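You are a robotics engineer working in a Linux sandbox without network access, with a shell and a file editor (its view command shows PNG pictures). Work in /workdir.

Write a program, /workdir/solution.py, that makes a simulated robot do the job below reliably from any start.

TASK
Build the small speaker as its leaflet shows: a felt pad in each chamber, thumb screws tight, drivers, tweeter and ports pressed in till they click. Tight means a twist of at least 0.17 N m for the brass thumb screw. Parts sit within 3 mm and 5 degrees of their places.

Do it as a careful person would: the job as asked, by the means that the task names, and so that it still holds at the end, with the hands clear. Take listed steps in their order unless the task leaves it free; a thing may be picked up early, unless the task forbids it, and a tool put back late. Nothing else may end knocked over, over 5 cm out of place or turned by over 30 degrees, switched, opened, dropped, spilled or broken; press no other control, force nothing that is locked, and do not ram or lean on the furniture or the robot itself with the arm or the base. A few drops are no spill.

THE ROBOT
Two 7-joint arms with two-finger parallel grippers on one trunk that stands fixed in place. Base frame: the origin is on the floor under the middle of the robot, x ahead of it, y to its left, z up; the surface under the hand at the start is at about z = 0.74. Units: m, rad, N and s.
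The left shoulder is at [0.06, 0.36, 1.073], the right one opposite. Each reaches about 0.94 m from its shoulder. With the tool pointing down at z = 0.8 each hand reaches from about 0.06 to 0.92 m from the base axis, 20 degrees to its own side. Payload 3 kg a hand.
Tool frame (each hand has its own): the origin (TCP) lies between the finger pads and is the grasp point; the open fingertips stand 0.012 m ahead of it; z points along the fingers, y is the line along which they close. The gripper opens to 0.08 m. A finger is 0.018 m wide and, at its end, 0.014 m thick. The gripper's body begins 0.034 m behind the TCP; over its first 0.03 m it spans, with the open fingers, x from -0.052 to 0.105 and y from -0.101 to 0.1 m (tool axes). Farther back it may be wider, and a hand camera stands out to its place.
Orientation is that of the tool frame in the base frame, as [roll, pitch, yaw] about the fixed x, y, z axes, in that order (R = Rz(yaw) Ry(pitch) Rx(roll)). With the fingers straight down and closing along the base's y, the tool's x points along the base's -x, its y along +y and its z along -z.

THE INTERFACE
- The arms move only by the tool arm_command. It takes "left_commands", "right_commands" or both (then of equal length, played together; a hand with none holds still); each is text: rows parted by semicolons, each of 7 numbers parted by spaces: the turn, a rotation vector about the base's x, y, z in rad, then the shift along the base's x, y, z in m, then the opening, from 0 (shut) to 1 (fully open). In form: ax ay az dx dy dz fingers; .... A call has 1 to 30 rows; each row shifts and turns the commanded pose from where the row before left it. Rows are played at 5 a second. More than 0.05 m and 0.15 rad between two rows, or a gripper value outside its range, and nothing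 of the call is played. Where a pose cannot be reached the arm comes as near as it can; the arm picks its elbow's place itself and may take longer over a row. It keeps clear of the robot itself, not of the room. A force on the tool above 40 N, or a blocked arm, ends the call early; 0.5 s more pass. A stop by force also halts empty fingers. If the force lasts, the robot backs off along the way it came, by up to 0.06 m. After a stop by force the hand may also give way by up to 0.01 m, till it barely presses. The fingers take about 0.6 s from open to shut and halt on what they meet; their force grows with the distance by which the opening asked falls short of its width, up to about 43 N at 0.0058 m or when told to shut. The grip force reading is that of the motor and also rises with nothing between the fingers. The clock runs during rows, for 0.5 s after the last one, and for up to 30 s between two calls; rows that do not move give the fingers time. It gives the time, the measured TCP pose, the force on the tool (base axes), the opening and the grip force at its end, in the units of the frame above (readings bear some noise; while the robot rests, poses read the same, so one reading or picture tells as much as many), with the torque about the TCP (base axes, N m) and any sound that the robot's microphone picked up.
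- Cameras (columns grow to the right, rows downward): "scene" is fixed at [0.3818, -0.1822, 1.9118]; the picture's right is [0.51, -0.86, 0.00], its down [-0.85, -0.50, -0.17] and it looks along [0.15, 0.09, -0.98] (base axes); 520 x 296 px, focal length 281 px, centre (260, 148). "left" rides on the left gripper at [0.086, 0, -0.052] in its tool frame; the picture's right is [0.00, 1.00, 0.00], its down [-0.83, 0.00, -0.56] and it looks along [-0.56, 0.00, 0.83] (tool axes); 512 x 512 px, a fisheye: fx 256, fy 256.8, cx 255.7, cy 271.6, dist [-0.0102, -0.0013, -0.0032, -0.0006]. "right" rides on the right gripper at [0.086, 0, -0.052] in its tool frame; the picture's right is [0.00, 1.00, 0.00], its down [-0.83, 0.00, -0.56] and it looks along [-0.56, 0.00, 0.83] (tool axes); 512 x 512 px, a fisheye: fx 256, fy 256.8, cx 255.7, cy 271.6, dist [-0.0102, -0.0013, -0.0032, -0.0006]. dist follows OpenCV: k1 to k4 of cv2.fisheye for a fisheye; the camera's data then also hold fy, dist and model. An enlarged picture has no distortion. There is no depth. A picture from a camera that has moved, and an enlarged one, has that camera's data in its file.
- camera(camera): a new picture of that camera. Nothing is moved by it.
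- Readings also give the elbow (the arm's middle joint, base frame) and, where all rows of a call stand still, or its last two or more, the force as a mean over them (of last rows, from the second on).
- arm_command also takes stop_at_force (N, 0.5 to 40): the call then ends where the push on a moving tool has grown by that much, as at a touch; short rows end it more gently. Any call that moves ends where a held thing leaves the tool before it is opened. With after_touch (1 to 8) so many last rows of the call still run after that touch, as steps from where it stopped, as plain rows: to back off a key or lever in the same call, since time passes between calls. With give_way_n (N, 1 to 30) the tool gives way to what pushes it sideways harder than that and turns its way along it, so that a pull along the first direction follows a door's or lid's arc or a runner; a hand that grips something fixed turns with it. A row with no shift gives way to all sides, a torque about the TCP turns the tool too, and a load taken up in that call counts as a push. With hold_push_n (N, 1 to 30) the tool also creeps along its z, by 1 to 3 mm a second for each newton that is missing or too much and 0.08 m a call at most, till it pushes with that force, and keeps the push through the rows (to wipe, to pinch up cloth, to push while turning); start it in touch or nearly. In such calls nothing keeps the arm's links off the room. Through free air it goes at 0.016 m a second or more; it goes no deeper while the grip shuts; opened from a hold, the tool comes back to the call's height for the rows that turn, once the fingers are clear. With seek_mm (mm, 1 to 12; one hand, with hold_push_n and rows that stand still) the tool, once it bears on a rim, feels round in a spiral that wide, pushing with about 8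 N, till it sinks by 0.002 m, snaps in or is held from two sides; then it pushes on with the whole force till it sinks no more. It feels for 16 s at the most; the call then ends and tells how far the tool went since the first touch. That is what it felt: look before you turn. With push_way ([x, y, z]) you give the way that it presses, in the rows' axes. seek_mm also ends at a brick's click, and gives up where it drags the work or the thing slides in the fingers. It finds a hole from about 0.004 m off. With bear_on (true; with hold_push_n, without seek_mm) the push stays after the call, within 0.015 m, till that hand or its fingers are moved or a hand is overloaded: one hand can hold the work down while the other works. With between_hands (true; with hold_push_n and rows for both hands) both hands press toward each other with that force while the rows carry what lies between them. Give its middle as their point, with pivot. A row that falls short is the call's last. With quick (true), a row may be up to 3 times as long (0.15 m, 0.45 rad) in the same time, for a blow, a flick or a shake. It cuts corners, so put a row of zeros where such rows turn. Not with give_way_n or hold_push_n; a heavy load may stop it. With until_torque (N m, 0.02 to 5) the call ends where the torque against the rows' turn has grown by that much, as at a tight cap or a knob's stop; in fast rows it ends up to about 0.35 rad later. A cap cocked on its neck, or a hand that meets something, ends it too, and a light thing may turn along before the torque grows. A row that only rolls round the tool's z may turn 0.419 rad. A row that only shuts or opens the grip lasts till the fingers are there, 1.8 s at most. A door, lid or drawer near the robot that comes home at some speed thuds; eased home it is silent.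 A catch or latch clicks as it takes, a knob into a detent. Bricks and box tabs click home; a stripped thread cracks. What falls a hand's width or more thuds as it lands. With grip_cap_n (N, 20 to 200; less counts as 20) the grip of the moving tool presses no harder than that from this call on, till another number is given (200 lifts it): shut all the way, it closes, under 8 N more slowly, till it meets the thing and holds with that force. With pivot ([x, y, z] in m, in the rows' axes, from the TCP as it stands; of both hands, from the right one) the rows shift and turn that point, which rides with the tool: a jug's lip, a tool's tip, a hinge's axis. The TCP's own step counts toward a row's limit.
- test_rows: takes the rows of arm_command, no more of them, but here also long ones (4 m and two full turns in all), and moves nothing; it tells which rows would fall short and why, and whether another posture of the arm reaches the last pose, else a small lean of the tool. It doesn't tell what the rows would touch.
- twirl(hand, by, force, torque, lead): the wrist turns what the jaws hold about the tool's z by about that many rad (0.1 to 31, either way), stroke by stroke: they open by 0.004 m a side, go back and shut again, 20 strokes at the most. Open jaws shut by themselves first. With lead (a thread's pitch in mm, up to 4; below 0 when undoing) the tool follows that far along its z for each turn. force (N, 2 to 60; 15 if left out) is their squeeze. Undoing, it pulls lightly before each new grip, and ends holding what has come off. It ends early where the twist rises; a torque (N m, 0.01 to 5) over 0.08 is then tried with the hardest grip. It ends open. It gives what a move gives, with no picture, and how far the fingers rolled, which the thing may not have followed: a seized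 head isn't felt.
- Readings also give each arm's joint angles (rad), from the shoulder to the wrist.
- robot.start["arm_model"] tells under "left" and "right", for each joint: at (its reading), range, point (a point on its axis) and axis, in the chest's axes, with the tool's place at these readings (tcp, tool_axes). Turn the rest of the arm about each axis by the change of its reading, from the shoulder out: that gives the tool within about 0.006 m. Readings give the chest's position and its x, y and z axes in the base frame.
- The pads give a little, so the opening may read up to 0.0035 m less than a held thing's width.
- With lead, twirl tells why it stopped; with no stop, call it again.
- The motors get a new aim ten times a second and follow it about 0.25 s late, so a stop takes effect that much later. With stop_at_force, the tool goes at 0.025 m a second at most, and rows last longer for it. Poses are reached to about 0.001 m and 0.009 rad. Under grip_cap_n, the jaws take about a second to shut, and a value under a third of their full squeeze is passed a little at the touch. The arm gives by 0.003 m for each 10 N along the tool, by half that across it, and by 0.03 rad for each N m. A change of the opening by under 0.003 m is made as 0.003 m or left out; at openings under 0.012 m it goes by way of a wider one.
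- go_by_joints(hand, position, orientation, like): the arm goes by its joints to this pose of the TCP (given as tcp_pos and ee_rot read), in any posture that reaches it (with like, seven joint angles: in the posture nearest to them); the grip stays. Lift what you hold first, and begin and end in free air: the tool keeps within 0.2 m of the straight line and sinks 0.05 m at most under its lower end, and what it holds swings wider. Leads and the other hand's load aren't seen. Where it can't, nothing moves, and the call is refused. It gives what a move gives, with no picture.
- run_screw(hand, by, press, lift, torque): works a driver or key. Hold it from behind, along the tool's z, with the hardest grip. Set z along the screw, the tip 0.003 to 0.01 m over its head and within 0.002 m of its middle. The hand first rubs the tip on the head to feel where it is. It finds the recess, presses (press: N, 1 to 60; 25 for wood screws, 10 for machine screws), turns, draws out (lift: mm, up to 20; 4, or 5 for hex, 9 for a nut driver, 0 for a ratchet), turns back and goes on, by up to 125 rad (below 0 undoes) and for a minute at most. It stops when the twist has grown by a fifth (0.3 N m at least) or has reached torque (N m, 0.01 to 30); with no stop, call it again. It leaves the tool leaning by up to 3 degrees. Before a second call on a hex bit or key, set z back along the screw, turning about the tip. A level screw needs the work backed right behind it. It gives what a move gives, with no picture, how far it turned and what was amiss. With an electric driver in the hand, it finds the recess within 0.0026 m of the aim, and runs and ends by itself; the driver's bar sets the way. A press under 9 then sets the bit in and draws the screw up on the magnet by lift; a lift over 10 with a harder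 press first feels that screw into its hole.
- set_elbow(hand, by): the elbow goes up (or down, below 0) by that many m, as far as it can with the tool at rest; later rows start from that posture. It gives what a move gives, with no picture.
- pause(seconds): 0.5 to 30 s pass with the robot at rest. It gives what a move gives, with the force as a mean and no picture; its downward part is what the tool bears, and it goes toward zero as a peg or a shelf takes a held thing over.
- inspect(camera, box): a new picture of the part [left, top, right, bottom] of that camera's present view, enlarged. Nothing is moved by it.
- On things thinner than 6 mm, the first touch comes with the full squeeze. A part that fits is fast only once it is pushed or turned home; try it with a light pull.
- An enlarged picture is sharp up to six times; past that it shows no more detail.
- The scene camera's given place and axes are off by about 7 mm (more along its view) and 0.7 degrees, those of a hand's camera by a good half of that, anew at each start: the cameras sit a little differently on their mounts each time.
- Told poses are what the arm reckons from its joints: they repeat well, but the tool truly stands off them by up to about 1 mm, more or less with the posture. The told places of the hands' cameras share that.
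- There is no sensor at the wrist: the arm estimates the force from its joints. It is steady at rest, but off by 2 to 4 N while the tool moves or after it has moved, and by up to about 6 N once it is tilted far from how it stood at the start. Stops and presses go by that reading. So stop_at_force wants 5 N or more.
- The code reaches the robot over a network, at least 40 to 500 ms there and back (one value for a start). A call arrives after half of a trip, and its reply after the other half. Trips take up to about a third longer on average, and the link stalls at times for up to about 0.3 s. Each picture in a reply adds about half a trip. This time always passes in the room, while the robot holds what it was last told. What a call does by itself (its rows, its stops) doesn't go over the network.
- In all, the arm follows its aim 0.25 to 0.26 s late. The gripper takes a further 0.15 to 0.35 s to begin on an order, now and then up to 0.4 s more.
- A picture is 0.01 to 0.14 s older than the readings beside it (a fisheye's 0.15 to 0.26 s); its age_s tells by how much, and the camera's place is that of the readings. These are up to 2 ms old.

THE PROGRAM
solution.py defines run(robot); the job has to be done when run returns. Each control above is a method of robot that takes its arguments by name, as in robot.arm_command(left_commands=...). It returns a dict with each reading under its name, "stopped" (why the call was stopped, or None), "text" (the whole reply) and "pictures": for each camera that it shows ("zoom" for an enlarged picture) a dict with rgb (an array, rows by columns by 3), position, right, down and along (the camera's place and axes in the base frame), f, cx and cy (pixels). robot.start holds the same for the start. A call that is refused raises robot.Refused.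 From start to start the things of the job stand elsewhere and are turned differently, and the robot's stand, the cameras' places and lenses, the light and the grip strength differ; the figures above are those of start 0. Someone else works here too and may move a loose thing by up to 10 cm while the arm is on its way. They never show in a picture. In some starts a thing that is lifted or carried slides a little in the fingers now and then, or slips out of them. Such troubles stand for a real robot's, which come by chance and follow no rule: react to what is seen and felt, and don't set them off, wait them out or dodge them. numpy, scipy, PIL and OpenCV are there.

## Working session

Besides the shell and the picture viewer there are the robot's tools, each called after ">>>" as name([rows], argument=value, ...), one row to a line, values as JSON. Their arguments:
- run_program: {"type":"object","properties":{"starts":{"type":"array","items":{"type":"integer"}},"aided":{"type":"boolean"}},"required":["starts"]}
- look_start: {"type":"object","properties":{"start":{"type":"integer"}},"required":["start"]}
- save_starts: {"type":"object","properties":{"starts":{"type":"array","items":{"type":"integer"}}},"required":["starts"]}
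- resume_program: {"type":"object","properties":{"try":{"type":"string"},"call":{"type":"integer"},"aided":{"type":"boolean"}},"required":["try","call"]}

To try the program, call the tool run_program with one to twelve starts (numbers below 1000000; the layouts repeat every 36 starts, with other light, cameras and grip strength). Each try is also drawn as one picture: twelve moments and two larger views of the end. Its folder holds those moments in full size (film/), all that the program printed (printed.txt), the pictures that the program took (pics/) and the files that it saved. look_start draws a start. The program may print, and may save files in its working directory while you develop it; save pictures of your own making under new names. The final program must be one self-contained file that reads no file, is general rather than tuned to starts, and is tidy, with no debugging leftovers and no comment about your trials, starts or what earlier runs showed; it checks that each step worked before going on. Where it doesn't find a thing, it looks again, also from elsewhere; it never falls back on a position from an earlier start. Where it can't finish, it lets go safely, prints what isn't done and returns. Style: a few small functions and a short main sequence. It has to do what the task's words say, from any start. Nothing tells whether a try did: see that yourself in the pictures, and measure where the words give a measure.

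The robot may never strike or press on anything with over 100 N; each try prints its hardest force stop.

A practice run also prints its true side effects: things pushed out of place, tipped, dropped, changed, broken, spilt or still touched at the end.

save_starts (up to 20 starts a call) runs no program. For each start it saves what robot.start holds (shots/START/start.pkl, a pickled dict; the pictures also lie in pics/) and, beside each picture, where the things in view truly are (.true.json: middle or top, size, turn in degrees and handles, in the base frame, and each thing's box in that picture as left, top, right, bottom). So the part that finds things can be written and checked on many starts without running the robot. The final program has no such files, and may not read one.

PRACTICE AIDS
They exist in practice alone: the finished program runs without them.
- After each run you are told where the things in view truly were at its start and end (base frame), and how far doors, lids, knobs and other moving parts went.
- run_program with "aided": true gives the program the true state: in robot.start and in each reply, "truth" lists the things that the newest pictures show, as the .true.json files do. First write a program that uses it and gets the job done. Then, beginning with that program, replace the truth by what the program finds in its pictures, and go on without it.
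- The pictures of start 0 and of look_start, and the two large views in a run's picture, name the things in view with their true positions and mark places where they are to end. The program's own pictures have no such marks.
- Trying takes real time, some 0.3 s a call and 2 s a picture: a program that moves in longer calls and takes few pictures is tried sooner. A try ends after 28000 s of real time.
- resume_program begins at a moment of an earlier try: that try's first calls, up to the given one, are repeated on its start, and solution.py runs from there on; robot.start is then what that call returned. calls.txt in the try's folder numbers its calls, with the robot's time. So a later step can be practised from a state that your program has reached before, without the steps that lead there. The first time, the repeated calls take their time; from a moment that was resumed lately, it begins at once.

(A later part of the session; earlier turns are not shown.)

>>> run_program(starts=[155,162,165])

```text
start 155: the program ran to its end; ended at 2441 s after 760 calls; force stops 0; side effects: cs felt1 is still touched; picture: runs/037_start155/film.png
truly, at the start (base frame, m): small speaker cabinet middle [0.442, 0.048, 0.79], turned -179.0 degrees; window brace middle [0.436, 0.236, 0.787], turned -120.0 degrees; window brace middle [0.481, 0.211, 0.787], turned -120.0 degrees; felt pad middle [0.73, 0.287, 0.75], turned -96.0 degrees; felt pad middle [0.632, 0.415, 0.75], turned -153.0 degrees; felt pad middle [0.748, 0.417, 0.75], turned -164.0 degrees; small baffle middle [0.73, 0.04, 0.768], turned -78.0 degrees; brass thumb screw middle [0.583, -0.264, 0.751], turned -55.0 degrees; brass thumb screw middle [0.712, -0.446, 0.751], turned 171.0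 degrees; brass thumb screw middle [0.387, -0.196, 0.751], turned 28.0 degrees; brass thumb screw middle [0.522, -0.233, 0.751], turned -90.0 degrees; cone driver middle [0.578, -0.157, 0.762], turned -100.0 degrees; cone driver middle [0.44, -0.363, 0.762], turned 94.0 degrees; dome tweeter middle [0.592, -0.438, 0.753], turned -121.0 degrees; port tube middle [0.825, -0.34, 0.755], turned -47.0 degrees; port tube middle [0.917, -0.223, 0.755], turned 6.0 degrees
truly, at the end (base frame, m): small speaker cabinet middle [0.442, 0.048, 0.79], turned -179.0 degrees; window brace middle [0.404, 0.049, 0.787], turned 91.0 degrees; window brace middle [0.479, 0.048, 0.787], turned -89.0 degrees; felt pad middle [0.73, 0.287, 0.75], turned -96.0 degrees; felt pad middle [0.527, 0.048, 0.858], turned -180.0 degrees; felt pad middle [0.748, 0.417, 0.75], turned -164.0 degrees; small baffle middle [0.73, 0.04, 0.768], turned -78.0 degrees; brass thumb screw middle [0.583, -0.264, 0.751], turned -55.0 degrees; brass thumb screw middle [0.712, -0.446, 0.751], turned 171.0 degrees; brass thumb screw middle [0.387, -0.196, 0.751], turned 28.0 degrees; brass thumb screw middle [0.522, -0.233, 0.751], turned -90.0 degrees; cone driver middle [0.578, -0.157, 0.762], turned -100.0 degrees; cone driver middle [0.44, -0.363, 0.762], turned 94.0 degrees; dome tweeter middle [0.592, -0.438, 0.753], turned -121.0 degrees; port tube middle [0.825, -0.34, 0.755], turned -47.0 degrees; port tube middle [0.917, -0.223, 0.755], turned 6.0 degrees
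Trying again, as the brace slipped out.
Trying again, as the left arm fell short.
Trying again, as the left arm fell short.
Trying again, as the left arm fell short.
Trying again, as the brace is no longer there.
Trying again, as the brace is no longer there.
Trying again, as the brace is no longer there.
Trying again, as no room can be made for the hand.
Trying again, as the felt pad is no longer there.
Cut off by the test time limit.

start 162: the program ran to its end; ended at 2028 s after 555 calls; force stops 2, the hardest at 40 N; side effects: none; picture: runs/037_start162/film.png
truly, at the start (base frame, m): small speaker cabinet middle [0.454, -0.033, 0.79], turned 17.0 degrees; window brace middle [0.411, 0.213, 0.787], turned -93.0 degrees; window brace middle [0.463, 0.21, 0.787], turned -93.0 degrees; felt pad middle [0.795, 0.39, 0.75], turned 66.0 degrees; felt pad middle [0.72, 0.29, 0.75], turned -129.0 degrees; felt pad middle [0.852, 0.303, 0.75], turned 170.0 degrees; small baffle middle [0.722, 0.011, 0.768], turned -97.0 degrees; brass thumb screw middle [0.717, -0.184, 0.751], turned 168.0 degrees; brass thumb screw middle [0.504, -0.313, 0.751], turned 54.0 degrees; brass thumb screw middle [0.815, -0.265, 0.751], turned 127.0 degrees; brass thumb screw middle [0.795, -0.422, 0.751], turned 101.0 degrees; cone driver middle [0.556, -0.217, 0.762], turned -27.0 degrees; cone driver middle [0.647, -0.448, 0.762], turned 96.0 degrees; dome tweeter middle [0.466, -0.214, 0.753], turned 118.0 degrees; port tube middle [0.575, -0.346, 0.755], turned -78.0 degrees; port tube middle [0.383, -0.329, 0.755], turned 23.0 degrees
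truly, at the end (base frame, m): small speaker cabinet middle [0.445, -0.016, 0.79], turned 14.0 degrees; small baffle middle [0.444, -0.016, 0.834], turned 13.0 degrees; brass thumb screw middle [0.308, -0.007, 0.839], turned -72.0 degrees; brass thumb screw middle [0.327, -0.087, 0.839], turned -43.0 degrees; brass thumb screw middle [0.582, -0.025, 0.839], turned 151.0 degrees; brass thumb screw middle [0.563, 0.054, 0.839], turned 133.0 degrees; cone driver middle [0.516, 0.001, 0.827], turned -14.0 degrees; cone driver middle [0.372, -0.033, 0.827], turned -21.0 degrees; dome tweeter middle [0.444, -0.016, 0.836], turned 116.0 degrees; port tube middle [0.568, 0.014, 0.824], turned 85.0 degrees; port tube middle [0.321, -0.046, 0.824], turned -76.0 degrees
Trying again, as the thumb screw slipped out.
The speaker is built.

start 165: the program ran to its end; ended at 2144 s after 566 calls; force stops 1, the hardest at 40 N; side effects: none; picture: runs/037_start165/film.png
truly, at the start (base frame, m): small speaker cabinet middle [0.521, 0.021, 0.79], turned -5.0 degrees; window brace middle [0.6, 0.194, 0.787], turned -89.0 degrees; window brace middle [0.652, 0.195, 0.787], turned -89.0 degrees; felt pad middle [0.577, 0.318, 0.75], turned 128.0 degrees; felt pad middle [0.714, 0.342, 0.75], turned -157.0 degrees; felt pad middle [0.842, 0.272, 0.75], turned -149.0 degrees; small baffle middle [0.8, -0.01, 0.768], turned -90.0 degrees; brass thumb screw middle [0.503, -0.393, 0.751], turned 176.0 degrees; brass thumb screw middle [0.559, -0.235, 0.751], turned 164.0 degrees; brass thumb screw middle [0.506, -0.115, 0.751], turned -112.0 degrees; brass thumb screw middle [0.849, -0.269, 0.751], turned 118.0 degrees; cone driver middle [0.652,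 -0.13, 0.762], turned -154.0 degrees; cone driver middle [0.422, -0.173, 0.762], turned -145.0 degrees; dome tweeter middle [0.7, -0.439, 0.753], turned -96.0 degrees; port tube middle [0.875, -0.371, 0.755], turned 174.0 degrees; port tube middle [0.681, -0.212, 0.755], turned 8.0 degrees
truly, at the end (base frame, m): small speaker cabinet middle [0.51, 0.012, 0.79], turned -6.0 degrees; small baffle middle [0.51, 0.012, 0.834], turned 174.0 degrees; brass thumb screw middle [0.645, 0.039, 0.839], turned 112.0 degrees; brass thumb screw middle [0.385, 0.067, 0.839], turned -121.0 degrees; brass thumb screw middle [0.376, -0.014, 0.839], turned -74.0 degrees; brass thumb screw middle [0.636, -0.043, 0.839], turned 31.0 degrees; cone driver middle [0.584, 0.004, 0.827], turned 112.0 degrees; cone driver middle [0.437, 0.02, 0.827], turned 29.0 degrees; dome tweeter middle [0.51, 0.012, 0.836], turned -103.0 degrees; port tube middle [0.637, -0.002, 0.824], turned 11.0 degrees; port tube middle [0.384, 0.026, 0.824], turned -111.0 degrees
The speaker is built.
```

```bash
cd /workdir && cp final_solution.py solution.py && python -c "import solution; print('ok', hasattr(solution,'Guard'))" && tail -5 solution.py
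```

```text
ok False
        print(f'Not finished, as {why}. Still to fit: {", ".join(item for item in left if item[0] != "0")}.')
        free_hands(bench)
    for arm in bench.arms:
        with suppress(Mishap):
            park(bench, arm)
```

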